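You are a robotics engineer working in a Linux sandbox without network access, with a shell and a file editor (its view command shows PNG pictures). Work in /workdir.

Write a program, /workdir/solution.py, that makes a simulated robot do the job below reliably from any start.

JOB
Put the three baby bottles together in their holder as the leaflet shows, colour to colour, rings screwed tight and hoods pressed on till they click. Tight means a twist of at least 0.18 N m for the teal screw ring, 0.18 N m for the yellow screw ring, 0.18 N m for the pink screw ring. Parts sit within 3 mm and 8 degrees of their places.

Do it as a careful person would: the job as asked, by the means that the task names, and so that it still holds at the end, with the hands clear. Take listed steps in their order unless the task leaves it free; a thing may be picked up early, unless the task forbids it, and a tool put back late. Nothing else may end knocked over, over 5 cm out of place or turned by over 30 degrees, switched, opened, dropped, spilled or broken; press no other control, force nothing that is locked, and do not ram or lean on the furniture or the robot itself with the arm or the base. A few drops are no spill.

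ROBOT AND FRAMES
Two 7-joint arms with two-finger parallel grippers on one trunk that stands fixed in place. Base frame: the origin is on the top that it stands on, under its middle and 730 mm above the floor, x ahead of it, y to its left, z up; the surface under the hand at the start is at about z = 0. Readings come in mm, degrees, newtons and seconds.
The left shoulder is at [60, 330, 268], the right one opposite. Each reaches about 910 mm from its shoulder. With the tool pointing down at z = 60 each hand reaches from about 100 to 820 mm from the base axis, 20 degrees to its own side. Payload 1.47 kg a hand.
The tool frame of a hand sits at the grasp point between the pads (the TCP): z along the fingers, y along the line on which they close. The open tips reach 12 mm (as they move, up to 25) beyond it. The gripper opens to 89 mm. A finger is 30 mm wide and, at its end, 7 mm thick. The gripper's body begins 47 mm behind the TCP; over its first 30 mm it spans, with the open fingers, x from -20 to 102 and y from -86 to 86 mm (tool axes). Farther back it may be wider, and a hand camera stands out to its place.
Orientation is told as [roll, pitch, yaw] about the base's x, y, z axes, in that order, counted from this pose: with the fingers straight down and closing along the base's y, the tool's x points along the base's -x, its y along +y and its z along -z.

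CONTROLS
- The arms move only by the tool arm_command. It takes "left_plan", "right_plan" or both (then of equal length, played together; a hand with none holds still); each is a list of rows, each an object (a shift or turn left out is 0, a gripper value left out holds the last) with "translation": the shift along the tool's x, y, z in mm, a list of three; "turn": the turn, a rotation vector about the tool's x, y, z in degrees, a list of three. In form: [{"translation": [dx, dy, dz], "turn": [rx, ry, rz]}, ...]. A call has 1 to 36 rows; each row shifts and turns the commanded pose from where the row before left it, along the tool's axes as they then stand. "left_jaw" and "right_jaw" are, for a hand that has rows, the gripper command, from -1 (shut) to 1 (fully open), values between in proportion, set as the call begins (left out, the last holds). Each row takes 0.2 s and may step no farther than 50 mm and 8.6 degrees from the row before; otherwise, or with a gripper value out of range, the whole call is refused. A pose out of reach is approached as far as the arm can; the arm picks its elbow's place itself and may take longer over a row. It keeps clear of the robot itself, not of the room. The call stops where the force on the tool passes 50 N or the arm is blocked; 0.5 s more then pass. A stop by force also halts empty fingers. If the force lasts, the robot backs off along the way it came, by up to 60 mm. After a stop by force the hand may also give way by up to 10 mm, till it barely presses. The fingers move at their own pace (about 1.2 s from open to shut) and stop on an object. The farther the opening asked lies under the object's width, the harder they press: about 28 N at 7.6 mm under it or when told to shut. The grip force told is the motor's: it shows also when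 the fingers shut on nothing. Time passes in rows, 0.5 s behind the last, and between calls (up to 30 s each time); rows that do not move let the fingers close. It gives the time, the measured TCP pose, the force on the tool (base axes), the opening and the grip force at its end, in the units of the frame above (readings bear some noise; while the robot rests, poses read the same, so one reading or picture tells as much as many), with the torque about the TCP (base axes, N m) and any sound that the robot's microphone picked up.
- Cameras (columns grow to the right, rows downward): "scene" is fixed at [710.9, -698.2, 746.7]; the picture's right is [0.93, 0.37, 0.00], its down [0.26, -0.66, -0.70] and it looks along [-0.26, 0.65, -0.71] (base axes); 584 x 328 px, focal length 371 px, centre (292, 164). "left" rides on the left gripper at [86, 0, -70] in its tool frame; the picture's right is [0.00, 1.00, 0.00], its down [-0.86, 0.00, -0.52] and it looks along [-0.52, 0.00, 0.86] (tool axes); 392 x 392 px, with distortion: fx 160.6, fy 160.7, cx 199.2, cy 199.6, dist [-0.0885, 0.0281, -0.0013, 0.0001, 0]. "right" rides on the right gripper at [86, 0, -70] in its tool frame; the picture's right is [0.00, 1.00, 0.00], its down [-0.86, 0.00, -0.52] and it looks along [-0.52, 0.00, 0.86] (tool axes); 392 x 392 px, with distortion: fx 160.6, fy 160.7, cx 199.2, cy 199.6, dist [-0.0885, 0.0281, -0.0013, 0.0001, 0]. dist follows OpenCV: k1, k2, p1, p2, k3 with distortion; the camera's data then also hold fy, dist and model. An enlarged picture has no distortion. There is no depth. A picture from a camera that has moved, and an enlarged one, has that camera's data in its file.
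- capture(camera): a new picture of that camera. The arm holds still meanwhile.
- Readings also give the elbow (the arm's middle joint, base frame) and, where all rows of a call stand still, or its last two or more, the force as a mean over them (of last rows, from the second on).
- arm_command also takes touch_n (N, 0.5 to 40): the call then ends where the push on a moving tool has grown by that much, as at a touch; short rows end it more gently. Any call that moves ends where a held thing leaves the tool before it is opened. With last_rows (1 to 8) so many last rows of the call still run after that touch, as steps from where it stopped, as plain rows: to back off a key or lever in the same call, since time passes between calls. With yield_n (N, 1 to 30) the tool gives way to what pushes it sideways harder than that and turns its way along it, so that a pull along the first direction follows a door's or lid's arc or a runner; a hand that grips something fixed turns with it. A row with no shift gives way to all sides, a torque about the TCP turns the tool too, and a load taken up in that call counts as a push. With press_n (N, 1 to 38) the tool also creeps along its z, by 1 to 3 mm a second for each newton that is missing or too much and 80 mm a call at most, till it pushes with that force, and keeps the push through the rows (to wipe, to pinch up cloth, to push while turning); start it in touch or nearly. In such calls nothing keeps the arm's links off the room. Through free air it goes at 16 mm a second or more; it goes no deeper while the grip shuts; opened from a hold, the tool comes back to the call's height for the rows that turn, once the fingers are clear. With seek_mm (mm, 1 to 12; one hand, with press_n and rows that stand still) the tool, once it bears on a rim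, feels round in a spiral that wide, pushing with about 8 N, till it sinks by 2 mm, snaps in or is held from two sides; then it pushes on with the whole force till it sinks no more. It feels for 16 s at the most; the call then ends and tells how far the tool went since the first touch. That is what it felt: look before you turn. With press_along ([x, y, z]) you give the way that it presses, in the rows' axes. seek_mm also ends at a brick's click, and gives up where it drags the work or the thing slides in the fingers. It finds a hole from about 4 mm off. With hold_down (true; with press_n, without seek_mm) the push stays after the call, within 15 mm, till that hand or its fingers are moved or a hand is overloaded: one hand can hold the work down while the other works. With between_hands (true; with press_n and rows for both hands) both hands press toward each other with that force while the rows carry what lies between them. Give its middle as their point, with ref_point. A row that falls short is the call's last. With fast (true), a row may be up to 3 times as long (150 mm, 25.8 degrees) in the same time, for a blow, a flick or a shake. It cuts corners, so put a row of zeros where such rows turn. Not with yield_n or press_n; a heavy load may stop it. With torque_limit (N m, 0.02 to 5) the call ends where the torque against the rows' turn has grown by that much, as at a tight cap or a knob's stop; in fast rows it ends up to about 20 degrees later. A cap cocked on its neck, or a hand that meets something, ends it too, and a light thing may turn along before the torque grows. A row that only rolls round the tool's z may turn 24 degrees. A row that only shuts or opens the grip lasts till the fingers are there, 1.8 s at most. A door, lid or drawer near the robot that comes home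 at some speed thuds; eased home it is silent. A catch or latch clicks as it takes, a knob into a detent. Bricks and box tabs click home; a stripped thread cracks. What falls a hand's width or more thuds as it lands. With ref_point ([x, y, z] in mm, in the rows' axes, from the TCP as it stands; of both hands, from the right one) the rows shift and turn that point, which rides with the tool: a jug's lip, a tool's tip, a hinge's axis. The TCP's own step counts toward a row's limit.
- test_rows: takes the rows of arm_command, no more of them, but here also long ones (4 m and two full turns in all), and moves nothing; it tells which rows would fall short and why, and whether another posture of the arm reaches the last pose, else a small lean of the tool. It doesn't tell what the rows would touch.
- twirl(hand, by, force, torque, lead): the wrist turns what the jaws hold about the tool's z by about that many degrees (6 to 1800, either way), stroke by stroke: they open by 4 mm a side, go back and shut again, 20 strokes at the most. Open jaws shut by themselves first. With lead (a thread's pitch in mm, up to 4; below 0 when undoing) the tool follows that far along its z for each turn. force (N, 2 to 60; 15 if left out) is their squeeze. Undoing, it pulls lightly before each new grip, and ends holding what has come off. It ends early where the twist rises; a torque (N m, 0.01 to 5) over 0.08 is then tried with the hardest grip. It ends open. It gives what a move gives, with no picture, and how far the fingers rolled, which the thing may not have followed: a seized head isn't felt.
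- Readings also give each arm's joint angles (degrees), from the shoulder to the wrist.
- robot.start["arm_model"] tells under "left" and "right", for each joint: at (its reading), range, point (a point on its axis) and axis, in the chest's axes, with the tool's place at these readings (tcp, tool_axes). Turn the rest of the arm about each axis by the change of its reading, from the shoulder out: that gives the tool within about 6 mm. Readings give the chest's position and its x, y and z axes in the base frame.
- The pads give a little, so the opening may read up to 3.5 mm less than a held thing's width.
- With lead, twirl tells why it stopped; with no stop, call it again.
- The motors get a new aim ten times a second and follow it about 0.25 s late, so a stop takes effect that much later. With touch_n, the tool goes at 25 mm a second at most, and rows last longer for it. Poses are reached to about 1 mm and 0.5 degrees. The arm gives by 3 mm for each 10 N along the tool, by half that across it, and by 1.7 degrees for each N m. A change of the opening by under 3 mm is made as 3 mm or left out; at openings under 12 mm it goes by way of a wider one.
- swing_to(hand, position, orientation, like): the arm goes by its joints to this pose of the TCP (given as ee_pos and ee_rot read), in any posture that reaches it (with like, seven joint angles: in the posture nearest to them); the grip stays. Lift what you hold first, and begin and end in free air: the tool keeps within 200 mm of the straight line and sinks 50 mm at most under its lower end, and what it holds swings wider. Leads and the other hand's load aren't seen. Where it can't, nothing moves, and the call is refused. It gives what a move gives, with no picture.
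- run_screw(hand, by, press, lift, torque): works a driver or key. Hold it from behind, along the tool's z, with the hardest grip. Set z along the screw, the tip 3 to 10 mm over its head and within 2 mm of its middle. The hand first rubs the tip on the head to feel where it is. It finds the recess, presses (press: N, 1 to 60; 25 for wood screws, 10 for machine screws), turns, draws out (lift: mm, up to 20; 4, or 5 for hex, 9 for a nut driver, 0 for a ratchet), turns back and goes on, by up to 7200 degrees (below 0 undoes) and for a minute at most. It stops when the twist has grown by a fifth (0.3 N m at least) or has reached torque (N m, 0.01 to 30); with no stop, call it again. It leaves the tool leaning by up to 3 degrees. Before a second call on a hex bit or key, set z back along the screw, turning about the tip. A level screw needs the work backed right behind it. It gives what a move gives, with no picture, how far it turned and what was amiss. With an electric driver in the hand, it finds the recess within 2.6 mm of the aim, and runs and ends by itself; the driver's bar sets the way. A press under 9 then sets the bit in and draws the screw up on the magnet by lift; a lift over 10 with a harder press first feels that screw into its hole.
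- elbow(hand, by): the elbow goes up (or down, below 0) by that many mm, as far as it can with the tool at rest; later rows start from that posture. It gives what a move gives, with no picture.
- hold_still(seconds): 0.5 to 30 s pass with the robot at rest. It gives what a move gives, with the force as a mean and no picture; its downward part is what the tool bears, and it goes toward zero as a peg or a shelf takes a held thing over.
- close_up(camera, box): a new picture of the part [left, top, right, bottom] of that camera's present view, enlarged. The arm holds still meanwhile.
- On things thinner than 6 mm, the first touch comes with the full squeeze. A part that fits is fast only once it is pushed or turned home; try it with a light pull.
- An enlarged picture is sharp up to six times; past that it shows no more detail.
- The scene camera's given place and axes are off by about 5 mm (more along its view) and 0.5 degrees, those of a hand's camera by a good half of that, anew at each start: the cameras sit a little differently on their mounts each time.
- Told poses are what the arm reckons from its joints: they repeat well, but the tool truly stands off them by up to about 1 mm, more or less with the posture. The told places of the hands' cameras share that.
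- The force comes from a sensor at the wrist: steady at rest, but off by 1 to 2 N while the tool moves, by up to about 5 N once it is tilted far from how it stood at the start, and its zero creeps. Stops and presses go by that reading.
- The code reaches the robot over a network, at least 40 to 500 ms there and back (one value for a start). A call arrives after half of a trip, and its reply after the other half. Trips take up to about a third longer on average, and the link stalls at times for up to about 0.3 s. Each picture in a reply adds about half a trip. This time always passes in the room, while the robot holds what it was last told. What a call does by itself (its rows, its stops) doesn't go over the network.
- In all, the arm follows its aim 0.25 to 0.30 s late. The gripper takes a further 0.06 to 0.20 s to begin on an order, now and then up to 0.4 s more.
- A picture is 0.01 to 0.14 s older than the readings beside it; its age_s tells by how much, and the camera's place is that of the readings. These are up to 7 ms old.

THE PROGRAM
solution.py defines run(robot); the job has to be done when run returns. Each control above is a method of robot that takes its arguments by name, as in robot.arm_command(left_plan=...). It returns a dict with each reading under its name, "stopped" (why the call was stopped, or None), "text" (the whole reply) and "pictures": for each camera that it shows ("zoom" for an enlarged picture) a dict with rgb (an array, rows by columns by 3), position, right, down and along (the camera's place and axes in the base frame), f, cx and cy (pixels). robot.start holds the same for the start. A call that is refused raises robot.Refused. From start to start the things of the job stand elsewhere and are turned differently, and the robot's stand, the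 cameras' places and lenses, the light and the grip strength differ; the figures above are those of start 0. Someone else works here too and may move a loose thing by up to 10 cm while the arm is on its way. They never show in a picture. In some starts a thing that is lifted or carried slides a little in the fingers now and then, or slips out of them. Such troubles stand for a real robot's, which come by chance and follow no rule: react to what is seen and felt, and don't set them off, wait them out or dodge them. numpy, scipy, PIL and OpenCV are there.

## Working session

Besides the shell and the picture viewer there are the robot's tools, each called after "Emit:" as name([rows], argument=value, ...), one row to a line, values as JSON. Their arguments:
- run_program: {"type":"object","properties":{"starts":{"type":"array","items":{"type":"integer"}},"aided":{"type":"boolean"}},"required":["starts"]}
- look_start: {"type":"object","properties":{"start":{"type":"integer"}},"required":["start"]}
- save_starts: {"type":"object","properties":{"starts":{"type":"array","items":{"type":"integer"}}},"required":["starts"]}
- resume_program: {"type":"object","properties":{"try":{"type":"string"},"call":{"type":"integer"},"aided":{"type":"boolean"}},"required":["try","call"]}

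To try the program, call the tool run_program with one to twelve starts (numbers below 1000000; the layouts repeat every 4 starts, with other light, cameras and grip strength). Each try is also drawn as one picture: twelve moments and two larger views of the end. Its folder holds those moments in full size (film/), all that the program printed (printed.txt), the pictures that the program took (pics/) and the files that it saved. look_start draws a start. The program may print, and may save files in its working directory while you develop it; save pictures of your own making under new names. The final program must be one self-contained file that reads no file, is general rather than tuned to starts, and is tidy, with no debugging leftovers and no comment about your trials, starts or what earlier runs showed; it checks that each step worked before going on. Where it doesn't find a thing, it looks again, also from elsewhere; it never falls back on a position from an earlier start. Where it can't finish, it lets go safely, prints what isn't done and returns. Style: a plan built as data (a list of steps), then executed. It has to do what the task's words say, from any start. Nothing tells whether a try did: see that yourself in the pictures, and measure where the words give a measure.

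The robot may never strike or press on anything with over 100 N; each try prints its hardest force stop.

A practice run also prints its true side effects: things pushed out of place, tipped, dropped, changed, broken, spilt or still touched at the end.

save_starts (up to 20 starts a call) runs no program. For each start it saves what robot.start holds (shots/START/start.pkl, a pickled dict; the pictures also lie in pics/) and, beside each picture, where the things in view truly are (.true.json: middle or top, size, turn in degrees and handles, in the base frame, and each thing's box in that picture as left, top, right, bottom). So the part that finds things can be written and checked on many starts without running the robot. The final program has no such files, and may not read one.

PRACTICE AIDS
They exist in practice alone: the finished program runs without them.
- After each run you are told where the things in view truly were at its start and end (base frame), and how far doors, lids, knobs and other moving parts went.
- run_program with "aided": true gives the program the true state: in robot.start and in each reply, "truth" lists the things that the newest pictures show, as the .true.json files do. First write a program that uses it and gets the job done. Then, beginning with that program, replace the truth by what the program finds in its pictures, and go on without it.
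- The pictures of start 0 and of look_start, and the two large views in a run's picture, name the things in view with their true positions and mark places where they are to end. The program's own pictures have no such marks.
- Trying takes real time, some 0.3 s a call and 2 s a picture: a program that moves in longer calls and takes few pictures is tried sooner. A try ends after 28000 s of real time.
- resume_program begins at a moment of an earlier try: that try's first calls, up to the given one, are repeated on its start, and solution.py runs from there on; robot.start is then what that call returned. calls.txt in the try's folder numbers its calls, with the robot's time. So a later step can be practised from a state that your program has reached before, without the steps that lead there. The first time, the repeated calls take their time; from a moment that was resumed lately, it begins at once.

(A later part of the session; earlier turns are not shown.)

```bash
cd /workdir && ls && wc -l src/* && cat src/a_base.py src/b_arm.py
```

```text
__pycache__
bt.sh
build.sh
dm.py
e1.py
e10.py
e11.py
e12.py
e13.py
e2.py
e3.py
e4.py
e5.py
e6.py
e7.py
e8.py
e9.py
kin.py
kin2.py
lg.sh
lib.py
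mk.sh
mock.py
mocks.sh
montage.py
ov.py
pics
rect.py
runs
shots
show.py
solution.py
src
start0
t1.py
t2.py
t3.py
t4.py
t5.py
t6.py
t7.py
t8.py
  112 src/a_base.py
  166 src/b_arm.py
  284 src/c_motion.py
   27 src/d_view.py
  347 src/e_steps.py
   94 src/x_truth.py
   34 src/y_log.py
   15 src/z_exp.py
 1079 total
"""Puts three vented baby bottles together in their holder.

Lengths are in mm and angles in degrees, in the robot's base frame unless said otherwise.
A pose is a pair (position, axes), with the tool's x, y and z as the columns of axes.
"""
from collections import namedtuple
from dataclasses import dataclass, field

import cv2
import numpy as np
from scipy.ndimage import gaussian_filter, map_coordinates, maximum_filter
from scipy.optimize import least_squares
from scipy.spatial.transform import Rotation

HANDS = ("left", "right")
COLOURS = ("teal", "yellow", "pink")
UP = np.array([0.0, 0.0, 1.0])

BOARD_TOP = 9.0
HOLDER_TOP = 43.0
HOLE_SPACING = 86.0
LEAFLET_WIDTH, LEAFLET_LENGTH, LEAFLET_LEAN = 414.0, 305.0, 28.5
PITCH = 3.0
TWIST_ASKED = 0.18
TWIST_AIMED = 0.27

# radius, height: the part's bulk.  seat: height of its foot when it is in place.
# entry: how far above that it meets the narrow opening or rim that guides it.
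# grip: height of the grasp point over its foot.  wide, shut: jaw openings round it and on it.
# width: the range of openings that shows that it is held.  onto: what it is set on.
Kind = namedtuple("Kind", "radius height seat entry grip wide shut width onto")
KINDS = {
    "bottle": Kind(26.0, 96.0, 15.0, 28.0, 76.0, 70, 43, (48, 56), "hole"),
    "vent": Kind(20.3, 67.0, 51.0, 10.0, 83.0, 56, 31, (36, 44), "bottle"),
    "nipple": Kind(20.3, 39.0, 115.0, 4.0, 29.0, 50, 22, (22.3, 34), "vent"),
    "ring": Kind(26.3, 21.0, 100.5, 10.0, 36.0, 64, 37, (44, 55), "nipple"),
    "hood": Kind(27.0, 48.0, 113.5, 9.0, 47.0, 70, 42, (45, 56), "ring"),
    "hole": Kind(44.0, 0.0, HOLDER_TOP, None, None, None, None, None, None),
}


class Trouble(Exception):
    """Something did not go as planned."""


class Moved(Trouble):
    """A thing is not where it was last seen."""


@dataclass(eq=False)
class Part:
    """A round thing: foot is the middle of its underside, axis points from there to its top."""
    kind: str
    colour: str
    foot: np.ndarray
    axis: np.ndarray = field(default_factory=UP.copy)
    placed: bool = False

    def __str__(self):
        return f"{self.colour} {self.kind}" if self.colour else self.kind


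# ---------------------------------------------------------------- geometry

def unit(v):
    v = np.asarray(v, float)
    return v / np.maximum(np.linalg.norm(v, axis=-1, keepdims=True), 1e-9)


def wrap(angle):
    return (angle + 180.0) % 360.0 - 180.0


def azimuth(v):
    return np.degrees(np.arctan2(v[..., 1], v[..., 0]))


def level(heading):
    """The level direction with this azimuth."""
    a = np.radians(heading)
    return np.stack([np.cos(a), np.sin(a), 0.0 * a], -1)


def spin(axis, angle):
    return Rotation.from_rotvec(np.multiply.outer(angle, unit(axis)), degrees=True).as_matrix()


def slant(axis):
    """Angle between a direction and the vertical."""
    return float(np.degrees(np.arccos(np.clip(axis[2], -1.0, 1.0))))


def pointing_down(heading=0.0, lean=0.0):
    """Tool axes with the camera towards heading; a lean swings the wrist over to that side."""
    return spin(UP, heading) @ np.diag([1.0, -1.0, -1.0]) @ spin([0, 1, 0], -lean)


def axes_of(rpy):
    return Rotation.from_euler("xyz", rpy, degrees=True).as_matrix() @ pointing_down(180.0)


def rpy_of(axes):
    return Rotation.from_matrix(axes @ pointing_down(180.0).T).as_euler("xyz", degrees=True)


def leaflet_frame(x, y, heading):
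    """Middle of the leaflet and its axes (across, up the sheet, out of it), from its lower edge."""
    rise = UP * np.cos(np.radians(LEAFLET_LEAN)) - level(heading) * np.sin(np.radians(LEAFLET_LEAN))
    across = level(heading + 90.0)
    return np.array([x, y, 2.0]) + rise * LEAFLET_LENGTH / 2, np.stack([across, rise, np.cross(across, rise)], 1)


# ---------------------------------------------------------------- the robot's body

# Rows of balls that fill the links of an arm that points straight up:
# link, first and last middle (ahead, inward, up from the shoulder), radius, count.
LINK_BALLS = [
    (0, (0, 0, -225), (0, 0, -60), 50, 5),
    (1, (0, -2, 0), (0, 45, 0), 49, 2),
    (2, (-19, 92, -19), (-19, 92, 122), 29, 6),
    (2, (19, 92, -19), (19, 92, 122), 29, 6),
    (2, (0, 72, 0), (0, 72, 104), 48, 4),
    (2, (0, 40, 104), (0, 0, 104), 47, 2),
    (2, (0, 0, 140), (0, 0, 200), 44, 3),
    (3, (5, 0, 230), (52, 0, 293), 47, 3),
    (4, (52, -35, 293), (52, -68, 293), 46, 2),
    (4, (25, -68, 320), (-25, -55, 365), 45, 3),
    (4, (-25, 0, 360), (-25, 0, 460), 45, 4),
    (5, (-25, 0, 490), (-25, -52, 555), 42, 3),
    (5, (-25, -56, 585), (-25, -52, 635), 41, 2),
    (6, (-25, -15, 635), (-25, 22, 635), 43, 2),
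    (6, (-52, 14, 628), (-101, 0, 618), 44, 3),
    (6, (-70, 6, 655), (-70, 6, 655), 44, 1),
    (6, (-101, 0, 650), (-101, 0, 720), 43, 3),
]
MAST_BALLS = np.array([(-25, 0, 20, 55)] + [(-25, 0, z, 42) for z in range(70, 800, 45)], float)
FINGER_BALLS = 12


def hand_balls(opening):
    """Balls (x, y, z, radius) that fill a hand, in its tool frame; the fingers come first."""
    half = opening / 2
    balls = [(x, side * (half + 6), z, 8) for side in (1, -1) for x in (-8, 8) for z in (15, 3, -9)]
    for side in (1, -1):
        balls += [(0, side * (half + 9), -24, 13), (0, side * (half + 24), -38, 13),
                  (0, side * (half + 39), -32 - 0.4 * opening, 11), (0, side * 54, -72, 12)]
    balls += [(0, side * y, z, r) for y, z, r in ((26, -70, 26), (26, -100, 30), (13, -130, 35))
              for side in (-1, 0, 1)]
    balls += [(-44, 0, -92, 21), (-44, 0, -109, 21), (92, 0, -82, 21), (70, 0, -100, 10), (50, 0, -113, 10)]
    return np.array(balls, float)


def gap_between(a, b):
    """Least gap between two sets of balls (..., count, 4); leading dimensions broadcast."""
    squares = (a[..., :3] ** 2).sum(-1)[..., None] + (b[..., :3] ** 2).sum(-1)[..., None, :]
    squares -= 2 * a[..., :3] @ np.swapaxes(b[..., :3], -1, -2)
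    return (np.sqrt(np.maximum(squares, 0)) - a[..., 3, None] - b[..., None, :, 3]).min((-1, -2))


class Arm:
    """Kinematics and bulk of one arm; every method takes many postures at once."""

    def __init__(self, start, hand):
        model = start["arm_model"][hand]
        origin, chest = np.array(start["chest position"]), np.array(start["chest axes"]).T
        self.mirror = -1 if hand == "left" else 1
        self.limits = np.array(model["range"]) + [6, -6]
        self.points = np.array(model["point"]) @ chest.T + origin
        self.axes = unit(np.array(model["axis"]) @ chest.T)
        turns, shifts = (each[0] for each in self.frames(-np.array([model["at"]])))
        self.points = np.einsum("kij,kj->ki", turns[:7], self.points) + shifts[:7]
        self.axes = np.einsum("kij,kj->ki", turns[:7], self.axes)
        self.tcp = turns[7] @ (chest @ model["tcp"] + origin) + shifts[7]
        self.tool = turns[7] @ chest @ np.array(model["tool_axes"]).T
        self.shoulder = self.points[1]
        rows = [(link, *(self.shoulder + chest @ (middle * [1, self.mirror, 1])), radius)
                for link, first, last, radius, count in LINK_BALLS for middle in np.linspace(first, last, count)]
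        self.link_of, self.link_balls = np.array(rows)[:, 0].astype(int), np.array(rows)[:, 1:]

    def frames(self, postures):
        turns, shifts = [np.tile(np.eye(3), (len(postures), 1, 1))], [np.zeros((len(postures), 3))]
        for point, axis, angles in zip(self.points, self.axes, postures.T):
            turn = spin(axis, angles)
            shifts.append(shifts[-1] + np.einsum("nij,nj->ni", turns[-1], point - turn @ point))
            turns.append(turns[-1] @ turn)
        return np.stack(turns, 1), np.stack(shifts, 1)

    def pose(self, posture):
        turns, shifts = self.frames(posture[None])
        return turns[0, 7] @ self.tcp + shifts[0, 7], turns[0, 7] @ self.tool

    def solve(self, position, axes, postures, keep_first=False, rounds=25):
        """Moves the postures the least way to the poses; also tells which of them got there."""
        postures = np.array(postures, float)
        for _ in range(rounds):
            turns, shifts = self.frames(postures)
            tcp = turns[:, 7] @ self.tcp + shifts[:, 7]
            twist = Rotation.from_matrix(axes @ np.swapaxes(turns[:, 7] @ self.tool, 1, 2)).as_rotvec()
            error = np.concatenate([(position - tcp) / 300, twist], 1)
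            joint_axes = np.einsum("nkij,kj->nki", turns[:, :7], self.axes)
            joint_points = np.einsum("nkij,kj->nki", turns[:, :7], self.points) + shifts[:, :7]
            effect = np.concatenate([np.cross(joint_axes, tcp[:, None] - joint_points) / 300, joint_axes], 2)
            effect[:, 0] *= not keep_first
            step = effect @ np.linalg.solve(np.swapaxes(effect, 1, 2) @ effect + 1e-3 * np.eye(6), error[..., None])
            step = step[..., 0] / np.maximum(1, np.abs(step).max(1) / 0.4)
            postures = np.clip(postures + np.degrees(step), *self.limits.T)
        return postures, np.linalg.norm(error, axis=1) < 0.002

    def reach(self, positions, axes):
        """Elbow-up postures for the poses, with the first joint set in steps; and the pose of each."""
        firsts = np.arange(-100.0, 121.0, 10.0)
        index = np.repeat(np.arange(len(positions)), len(firsts))
        positions, axes, firsts = positions[index], axes[index], np.resize(firsts, len(index))
        bearing = azimuth(positions - 200 * axes[:, :, 2] - self.shoulder)
        seeds = np.tile([0.0, 15.0, 0.0, 100.0, 0.0, 70.0, 0.0], (len(index), 1))
        seeds[:, 0], seeds[:, 2] = firsts, self.mirror * bearing - firsts
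        seeds[:, 6] = -self.mirror * wrap(azimuth(axes[:, :, 1]) + 90 - bearing)
        near = np.abs(seeds[:, 2]) < 75
        if not near.any():
            return seeds[near], index[near]
        postures, reached = self.solve(positions[near], axes[near], seeds[near], keep_first=True)
        reached &= (np.abs(postures[:, 2]) < 80) & (postures[:, 3] > 35) & (postures[:, 5] > 12)
        return postures[reached], index[near][reached]

    def balls(self, postures, hand):
        """Balls of the links and of the hand (given in the tool frame), in these postures."""
        turns, shifts = self.frames(postures)
        links = np.einsum("nkij,kj->nki", turns[:, self.link_of], self.link_balls[:, :3]) + shifts[:, self.link_of]
        held = np.einsum("nij,kj->nki", turns[:, 7], hand[:, :3] @ self.tool.T + self.tcp) + shifts[:, 7:]
        return tuple(np.concatenate([middles, np.broadcast_to(radii[:, None], (*middles.shape[:2], 1))], 2)
                     for middles, radii in ((links, self.link_balls[:, 3]), (held, hand[:, 3])))


class Bench:
    """What is known to stand on the table."""

    def __init__(self):
        self.parts = []
        self.stands = []
        self.leaflet = None

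    def find(self, kind, colour):
        """The part of this kind that belongs to the bottle of this colour, if there is one yet."""
        return next((part for part in self.parts if (part.kind, part.colour) == (kind, colour)), None)

    def columns(self, ignore=()):
        """Upright cylinders (x, y, radius, top) that cover the things."""
        rows = [(x, y, 11.0, 55.0) for x, y in self.stands]
        for part in self.parts:
            if part not in ignore:
                kind, rise = KINDS[part.kind], abs(part.axis[2])
                middle, spread = part.foot + part.axis * kind.height / 2, np.sqrt(max(0.0, 1 - rise ** 2))
                rows.append((*middle[:2], kind.radius + spread * kind.height / 2,
                             middle[2] + rise * kind.height / 2 + spread * kind.radius))
        return np.array(rows or [(0.0, 0.0, 0.0, 0.0)])

    def top_near(self, a, b, within, ignore=()):
        """Height of the tallest thing that stands near the line from a to b."""
        columns = self.columns(ignore)
        along, offsets = (b - a)[:2], columns[:, :2] - a[:2]
        share = np.clip(offsets @ along / max(along @ along, 1.0), 0, 1)
        near = np.linalg.norm(offsets - share[:, None] * along, axis=1) < within + columns[:, 2]
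        return columns[near, 3].max(initial=BOARD_TOP)

    def gap_to_things(self, balls, ignore=()):
        columns = self.columns(ignore)
        beside = np.hypot(balls[..., 0, None] - columns[:, 0], balls[..., 1, None] - columns[:, 1]) - columns[:, 2]
        above = balls[..., 2, None] - columns[:, 3]
        return (np.hypot(np.maximum(beside, 0), np.maximum(above, 0)) - balls[..., 3, None]).min((-1, -2))

    def gap_to_leaflet(self, balls):
        if self.leaflet is None:
            return np.full(len(balls), np.inf)
        middle, axes = leaflet_frame(*self.leaflet)
        beyond = np.abs((balls[..., :3] - middle) @ axes) - [LEAFLET_WIDTH / 2, LEAFLET_LENGTH / 2, 2.0]
        return (np.linalg.norm(np.maximum(beyond, 0), axis=-1) - balls[..., 3]).min(-1)
```

```bash
cd /workdir && cat src/c_motion.py src/d_view.py
```

```text
# ---------------------------------------------------------------- moving

# A way to do something with a hand: the poses that it passes and its posture at each.
Way = namedtuple("Way", "hand poses postures merit")
# A part in the jaws, with its foot and axis in the tool frame.
Hold = namedtuple("Hold", "part foot axis")

ENOUGH_ROOM = 22.0


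def hold_of(part, pose):
    """How a part lies in jaws that shut on it in this pose; they centre it between them."""
    position, axes = pose
    return Hold(part, axes.T @ (part.foot - position) * [1, 0, 1], axes.T @ part.axis)


class Hands:
    """Commands the arms, and keeps them clear of the things, the leaflet and each other."""

    def __init__(self, robot, bench):
        self.robot, self.bench, self.reading = robot, bench, robot.start
        self.arms = {hand: Arm(robot.start, hand) for hand in HANDS}
        self.aim = {hand: self.pose(hand) for hand in HANDS}
        self.holds = dict.fromkeys(HANDS)
        self.sounds = []

    def pose(self, hand):
        return np.array(self.reading[f"{hand}_ee_pos"], float), axes_of(self.reading[f"{hand}_ee_rot"])

    def posture(self, hand):
        return np.array(self.reading[f"{hand}_joint angles"], float)

    def opening(self, hand):
        return self.reading[f"{hand}_grip_width"]

    def force(self, hand):
        return np.array(self.reading[f"{hand}_wrist_force"], float)

    def moment(self, hand):
        return np.array(self.reading[f"{hand}_moment"], float)

    @staticmethod
    def other(hand):
        return HANDS[1 - HANDS.index(hand)]

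    # Commands.

    def take_reading(self, reply):
        self.reading = reply
        if reply.get("heard"):
            self.sounds.append(str(reply["heard"]))
        return reply["stopped"]

    def move(self, hand, poses, opening=None, touch=None, step=45.0, turn=8.0, rest=0):
        """Straight through the poses; None in place of a pose waits for a row. Tells whether it touched."""
        rows, (position, axes) = [], self.aim[hand]
        for pose in list(poses) + [None] * rest:
            target, target_axes = pose or (position, axes)
            twist = Rotation.from_matrix(axes.T @ target_axes).as_rotvec(degrees=True)
            most = turn if np.hypot(*twist[:2]) < 0.02 else 8.0
            count = int(max(1, np.ceil(np.linalg.norm(target - position) / step),
                            np.ceil(np.linalg.norm(twist) / most - 1e-6)))
            shift, twist = (target - position) / count, twist / count
            for _ in range(count):
                row = {"translation": (axes.T @ shift).tolist(), "turn": twist.tolist()}
                position, axes = position + shift, axes @ Rotation.from_rotvec(twist, degrees=True).as_matrix()
                rows.append((row, (position, axes)))
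        options = {} if touch is None else {"touch_n": touch}
        if opening is not None:
            options[f"{hand}_jaw"] = float(np.clip(opening / 44.5 - 1, -1, 1))
        for first in range(0, len(rows), 36):
            batch = rows[first:first + 36]
            stopped = self.take_reading(self.robot.arm_command(**{f"{hand}_plan": [row for row, _ in batch]}, **options))
            if stopped or "out of reach" in self.reading["text"]:
                self.aim[hand] = self.pose(hand)
                if stopped and "as much as was asked" in stopped:
                    return True
                raise Trouble(f"the {hand} hand stopped: {stopped or 'out of reach'}")
            self.aim[hand] = batch[-1][1]
        return False

    def grip(self, hand, opening):
        self.move(hand, [None], opening)

    def shifted(self, hand, shift):
        position, axes = self.aim[hand]
        return position + shift, axes

    def settle(self, hand, pose, within, tries=3):
        """Corrects the level position of a free hand until it reads within that distance of the pose."""
        for _ in range(tries):
            error = (pose[0] - self.pose(hand)[0]) * [1, 1, 0]
            if np.linalg.norm(error) < within:
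                break
            self.move(hand, [self.shifted(hand, error if np.linalg.norm(error) > 1.2 else 0.7 * error)])

    def rise(self, hand, height, opening=None):
        """Straight up, unless the hand is that high already."""
        if height > self.aim[hand][0][2] + 1:
            self.move(hand, [self.shifted(hand, UP * (height - self.aim[hand][0][2]))], opening)

    def swing(self, hand, posture, pose=None):
        position, axes = pose or self.arms[hand].pose(posture)
        try:
            stopped = self.take_reading(self.robot.swing_to(
                hand=hand, position=position.tolist(), orientation=rpy_of(axes).tolist(), like=posture.tolist()))
        except self.robot.Refused as refusal:
            raise Trouble(f"the {hand} arm found no way: {refusal}") from None
        self.aim[hand] = self.pose(hand) if stopped else (position, axes)
        if stopped:
            raise Trouble(f"the {hand} hand stopped: {stopped}")

    # Room.

    def bulk(self, hand, opening=None, hold=None):
        """Balls of a hand and of what it holds, in its tool frame."""
        hold = hold or self.holds[hand]
        balls = hand_balls(self.opening(hand) if opening is None else opening)
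        if hold is None:
            return balls
        kind = KINDS[hold.part.kind]
        around = np.cross(hold.axis, unit(np.cross(hold.axis, [0.3, 1.0, 0.0])))
        rim = spin(hold.axis, np.arange(0, 360, 60)) @ around * (kind.radius - 9)
        middles = [hold.foot + hold.axis * h + rim for h in np.linspace(8, kind.height - 8, int(kind.height // 20) + 1)]
        return np.vstack([balls, np.pad(np.vstack(middles), ((0, 0), (0, 1)), constant_values=10.0)])

    def body(self, hand, postures=None, bulk=None):
        postures = self.posture(hand)[None] if postures is None else postures
        return np.concatenate(self.arms[hand].balls(postures, self.bulk(hand) if bulk is None else bulk), 1)

    def room(self, hand, postures, bulk, ignore=(), others=None, spare=0.0):
        """For each posture, by how much its tightest gap passes the margin for such a gap."""
        arm = self.arms[hand]
        links, held = arm.balls(postures, bulk)
        moving = np.concatenate([links[:, arm.link_of > 0], held], 1)
        outer = np.concatenate([links[:, arm.link_of > 4], held], 1)
        solid = np.concatenate([links[:, arm.link_of > 2], held[:, FINGER_BALLS:len(hand_balls(0))]], 1)
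        ignore = [*ignore, *(hold.part for hold in self.holds.values() if hold)]
        others = self.body(self.other(hand))[0] if others is None else others
        return np.min([
            self.bench.gap_to_things(outer, ignore) - 3 - spare,
            self.bench.gap_to_leaflet(moving) - 10,
            (solid[..., 2] - solid[..., 3]).min(1) - BOARD_TOP - 6,
            (held[..., 2] - held[..., 3]).min(1) - (BOARD_TOP + spare if spare else -ENOUGH_ROOM),
            gap_between(moving, MAST_BALLS) - 10,
            gap_between(moving, others) - 15,
            gap_between(outer, links[:, arm.link_of < 3]) - 20,
        ], 0)

    def swing_room(self, hand, postures):
        """Gap between shoulder and leaflet, if a swing ends with the first joint somewhat off the one asked."""
        arm, gaps = self.arms[hand], []
        off = np.outer(4 + 26 / (1 + np.abs(postures[:, 1]) / 1.5), [1, 0, -1, 0, 0, 0, 0])
        for share in (-1, -0.5, 0.5, 1):
            links, _ = arm.balls(postures + share * off, np.zeros((1, 4)))
            gaps.append(self.bench.gap_to_leaflet(links[:, (arm.link_of == 1) | (arm.link_of == 2)]))
        return np.min(gaps, 0)

    def base_of(self, hand):
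        arm = self.arms[hand]
        return arm.link_balls[arm.link_of == 0]

    def ways(self, hand, choices, bulk, ignore=(), origin=None, bonus=None):
        """Ranks the choices, each a list of poses to pass in straight moves, with all their postures.

        Of the other arm only the base counts here, because the rest of it can be moved away.
        """
        arm = self.arms[hand]
        positions = np.array([[pose[0] for pose in poses] for poses in choices])
        axes = np.array([[pose[1] for pose in poses] for poses in choices])
        postures, index = arm.reach(positions[:, 0], axes[:, 0])
        chain, room = [], self.swing_room(hand, postures) if len(index) else np.zeros(0)
        for k in range(positions.shape[1]):
            if k and len(index):
                postures, reached = arm.solve(positions[index, k], axes[index, k], postures, rounds=10)
                room[~reached | (postures[:, 3] < 30)] = -np.inf
            if len(index):
                room = np.minimum(room, self.room(hand, postures, bulk, ignore, self.base_of(self.other(hand))))
            chain = [each[room > 0] for each in chain + [postures]]
            postures, index, room = chain[-1], index[room > 0], room[room > 0]
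        chain = np.stack(chain, 1)
        origin = self.posture(hand) if origin is None else origin
        merit = (np.minimum(room, ENOUGH_ROOM) + 0.05 * np.minimum(room, 60)
                 - 0.03 * np.abs(chain[:, 0] - origin).max(1) - 0.04 * np.abs(chain[:, :, 2]).max(1)
                 - 0.3 * np.maximum(np.abs(chain[:, :, 6]).max(1) - 130, 0)
                 - 0.3 * np.maximum(50 - chain[:, :, 3].min(1), 0))
        if bonus is not None:
            merit += np.asarray(bonus)[index]
        return [Way(hand, choices[index[i]], chain[i], merit[i]) for i in np.argsort(-merit)]

    # Routes.

    @staticmethod
    def between(a, b):
        return np.linspace(a, b, int(np.abs(b - a).max() / 2.5) + 2)

    def route(self, hand, goal, others=None):
        """Postures to swing through, the last being the goal; None if there is no free route."""
        arm, start, bulk = self.arms[hand], self.posture(hand), self.bulk(hand)
        ends = self.room(hand, np.array([start, goal]), bulk, others=others, spare=10.0)
        least = min(4.0, ends.min() - 3.0)

        def free(a, b):
            return self.room(hand, self.between(a, b), bulk, others=others, spare=10.0).min() > least

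        def raised(posture, height):
            position, axes = arm.pose(posture)
            if position[2] > height - 10:
                return posture
            higher, reached = arm.solve(np.r_[position[:2], height], axes, posture[None], keep_first=True)
            return higher[0] if reached[0] and self.swing_room(hand, higher)[0] > 0 else posture

        if free(start, goal):
            return [goal]
        for height in (170, 220, 280, 350, 430):
            first, last = raised(start, height), raised(goal, height)
            for stops in ([first], [last], [first, last]):
                path = [start] + [stop for stop in stops if stop is not start and stop is not goal] + [goal]
                if len(path) > 2 and all(free(a, b) for a, b in zip(path, path[1:])):
                    return path[1:]
        random = np.random.default_rng(0)
        for height in (280, 430):
            first, last = raised(start, height), raised(goal, height)
            scatter = random.normal(size=(300, 7)) * [35, 25, 35, 25, 15, 20, 50]
            detours = np.clip((first + last) / 2 + scatter, *arm.limits.T)
            detours = detours[(self.room(hand, detours, bulk, others=others, spare=10.0) > 10)
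                              & (self.swing_room(hand, detours) > 10)]
            lengths = np.linalg.norm(detours - first, axis=1) + np.linalg.norm(detours - last, axis=1)
            for detour in detours[np.argsort(lengths)[:50]]:
                path = [start, detour, goal]
                if not free(start, detour):
                    path.insert(1, first)
                if not free(detour, goal):
                    path.insert(-1, last)
                if all(free(a, b) for a, b in zip(path, path[1:])):
                    return path[1:]
        return None

    def follow(self, hand, route, pose=None):
        for posture in route[:-1]:
            self.swing(hand, posture)
        self.swing(hand, route[-1], pose)

    def go(self, hand, posture, pose=None):
        """Goes to a posture while the other arm stays where it is."""
        route = self.route(hand, posture)
        if route is None:
            raise Trouble(f"the {hand} arm has no free way")
        self.follow(hand, route, pose)

    def stand_aside(self, hand, swept):
        """Takes an arm away from the balls that the other arm is about to sweep, if it is near them."""
        if gap_between(self.body(hand)[0, len(self.base_of(hand)):], swept) > 45:
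            return
        rests = np.array([(first, lean, bearing - first, bend, 0, 180 - bend - lean, self.posture(hand)[6])
                          for first in range(-120, 100, 15) for bearing in range(-100, 31, 20)
                          for lean, bend in ((12, 85), (-20, 110)) if abs(bearing - first) < 130], float)
        rests[:, 6] = np.clip(rests[:, 6], -100, 100)
        bodies = self.body(hand, rests)[:, len(self.base_of(hand)):]
        away = np.array([gap_between(body, swept) for body in bodies])
        room = np.minimum(self.room(hand, rests, self.bulk(hand), spare=10.0), self.swing_room(hand, rests))
        merit = (np.minimum(away, 45) + 0.2 * np.minimum(away, 200) + np.minimum(room, ENOUGH_ROOM)
                 - 0.1 * np.abs(rests - self.posture(hand)).max(1) - 0.06 * np.abs(rests[:, 2]))
        for i in np.argsort(-merit)[:12]:
            route = self.route(hand, rests[i]) if room[i] > 0 and away[i] > 15 else None
            if route:
                return self.follow(hand, route)
        raise Trouble(f"the {hand} arm has no place to stand aside")

    def begin(self, ways, bulk=None):
        """Goes to the first pose of the best of the ways that can be got to; gives that way."""
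        for way in ways[:8]:
            hand, other = way.hand, self.other(way.hand)
            route = self.route(hand, way.postures[0], self.base_of(other))
            if route is None:
                continue
            path = [self.posture(hand), *route, *way.postures[1:]]
            passed = np.vstack([self.between(a, b)[::-4] for a, b in zip(path, path[1:])])
            self.stand_aside(other, self.body(hand, passed, bulk).reshape(-1, 4))
            self.follow(hand, route, way.poses[0])
            return way
        raise Trouble("no free way was found")


# ---------------------------------------------------------------- cameras

class View:
    """A picture with the camera that took it; axes has the camera's right, down and along as columns."""

    def __init__(self, picture, position=None, axes=None):
        self.rgb = picture["rgb"]
        self.position = np.array(picture["position"], float) if position is None else position
        self.axes = camera_axes(picture) if axes is None else axes
        self.focal = np.array([picture["f"], picture.get("fy", picture["f"])])
        self.centre = np.array([picture["cx"], picture["cy"]])
        self.distortion = np.array(picture.get("dist", np.zeros(5)), float)
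        self.size = np.array(self.rgb.shape[1::-1])

    def project(self, points):
        """Pixel coordinates of points; those far off the camera's axis land outside the picture."""
        local = (points - self.position) @ self.axes
        flat = local[..., :2] / np.maximum(local[..., 2:], 0.3 * np.linalg.norm(local[..., :2], axis=-1, keepdims=True) + 1e-6)
        k1, k2, p1, p2, k3 = self.distortion
        square = (flat ** 2).sum(-1, keepdims=True)
        bent = flat * (1 + square * (k1 + square * (k2 + square * k3)) + 2 * flat @ [[p2], [p1]]) + square * [p2, p1]
        return self.centre + self.focal * bent


def camera_axes(picture):
    return Rotation.from_matrix(np.array([picture[name] for name in ("right", "down", "along")], float).T).as_matrix()
```

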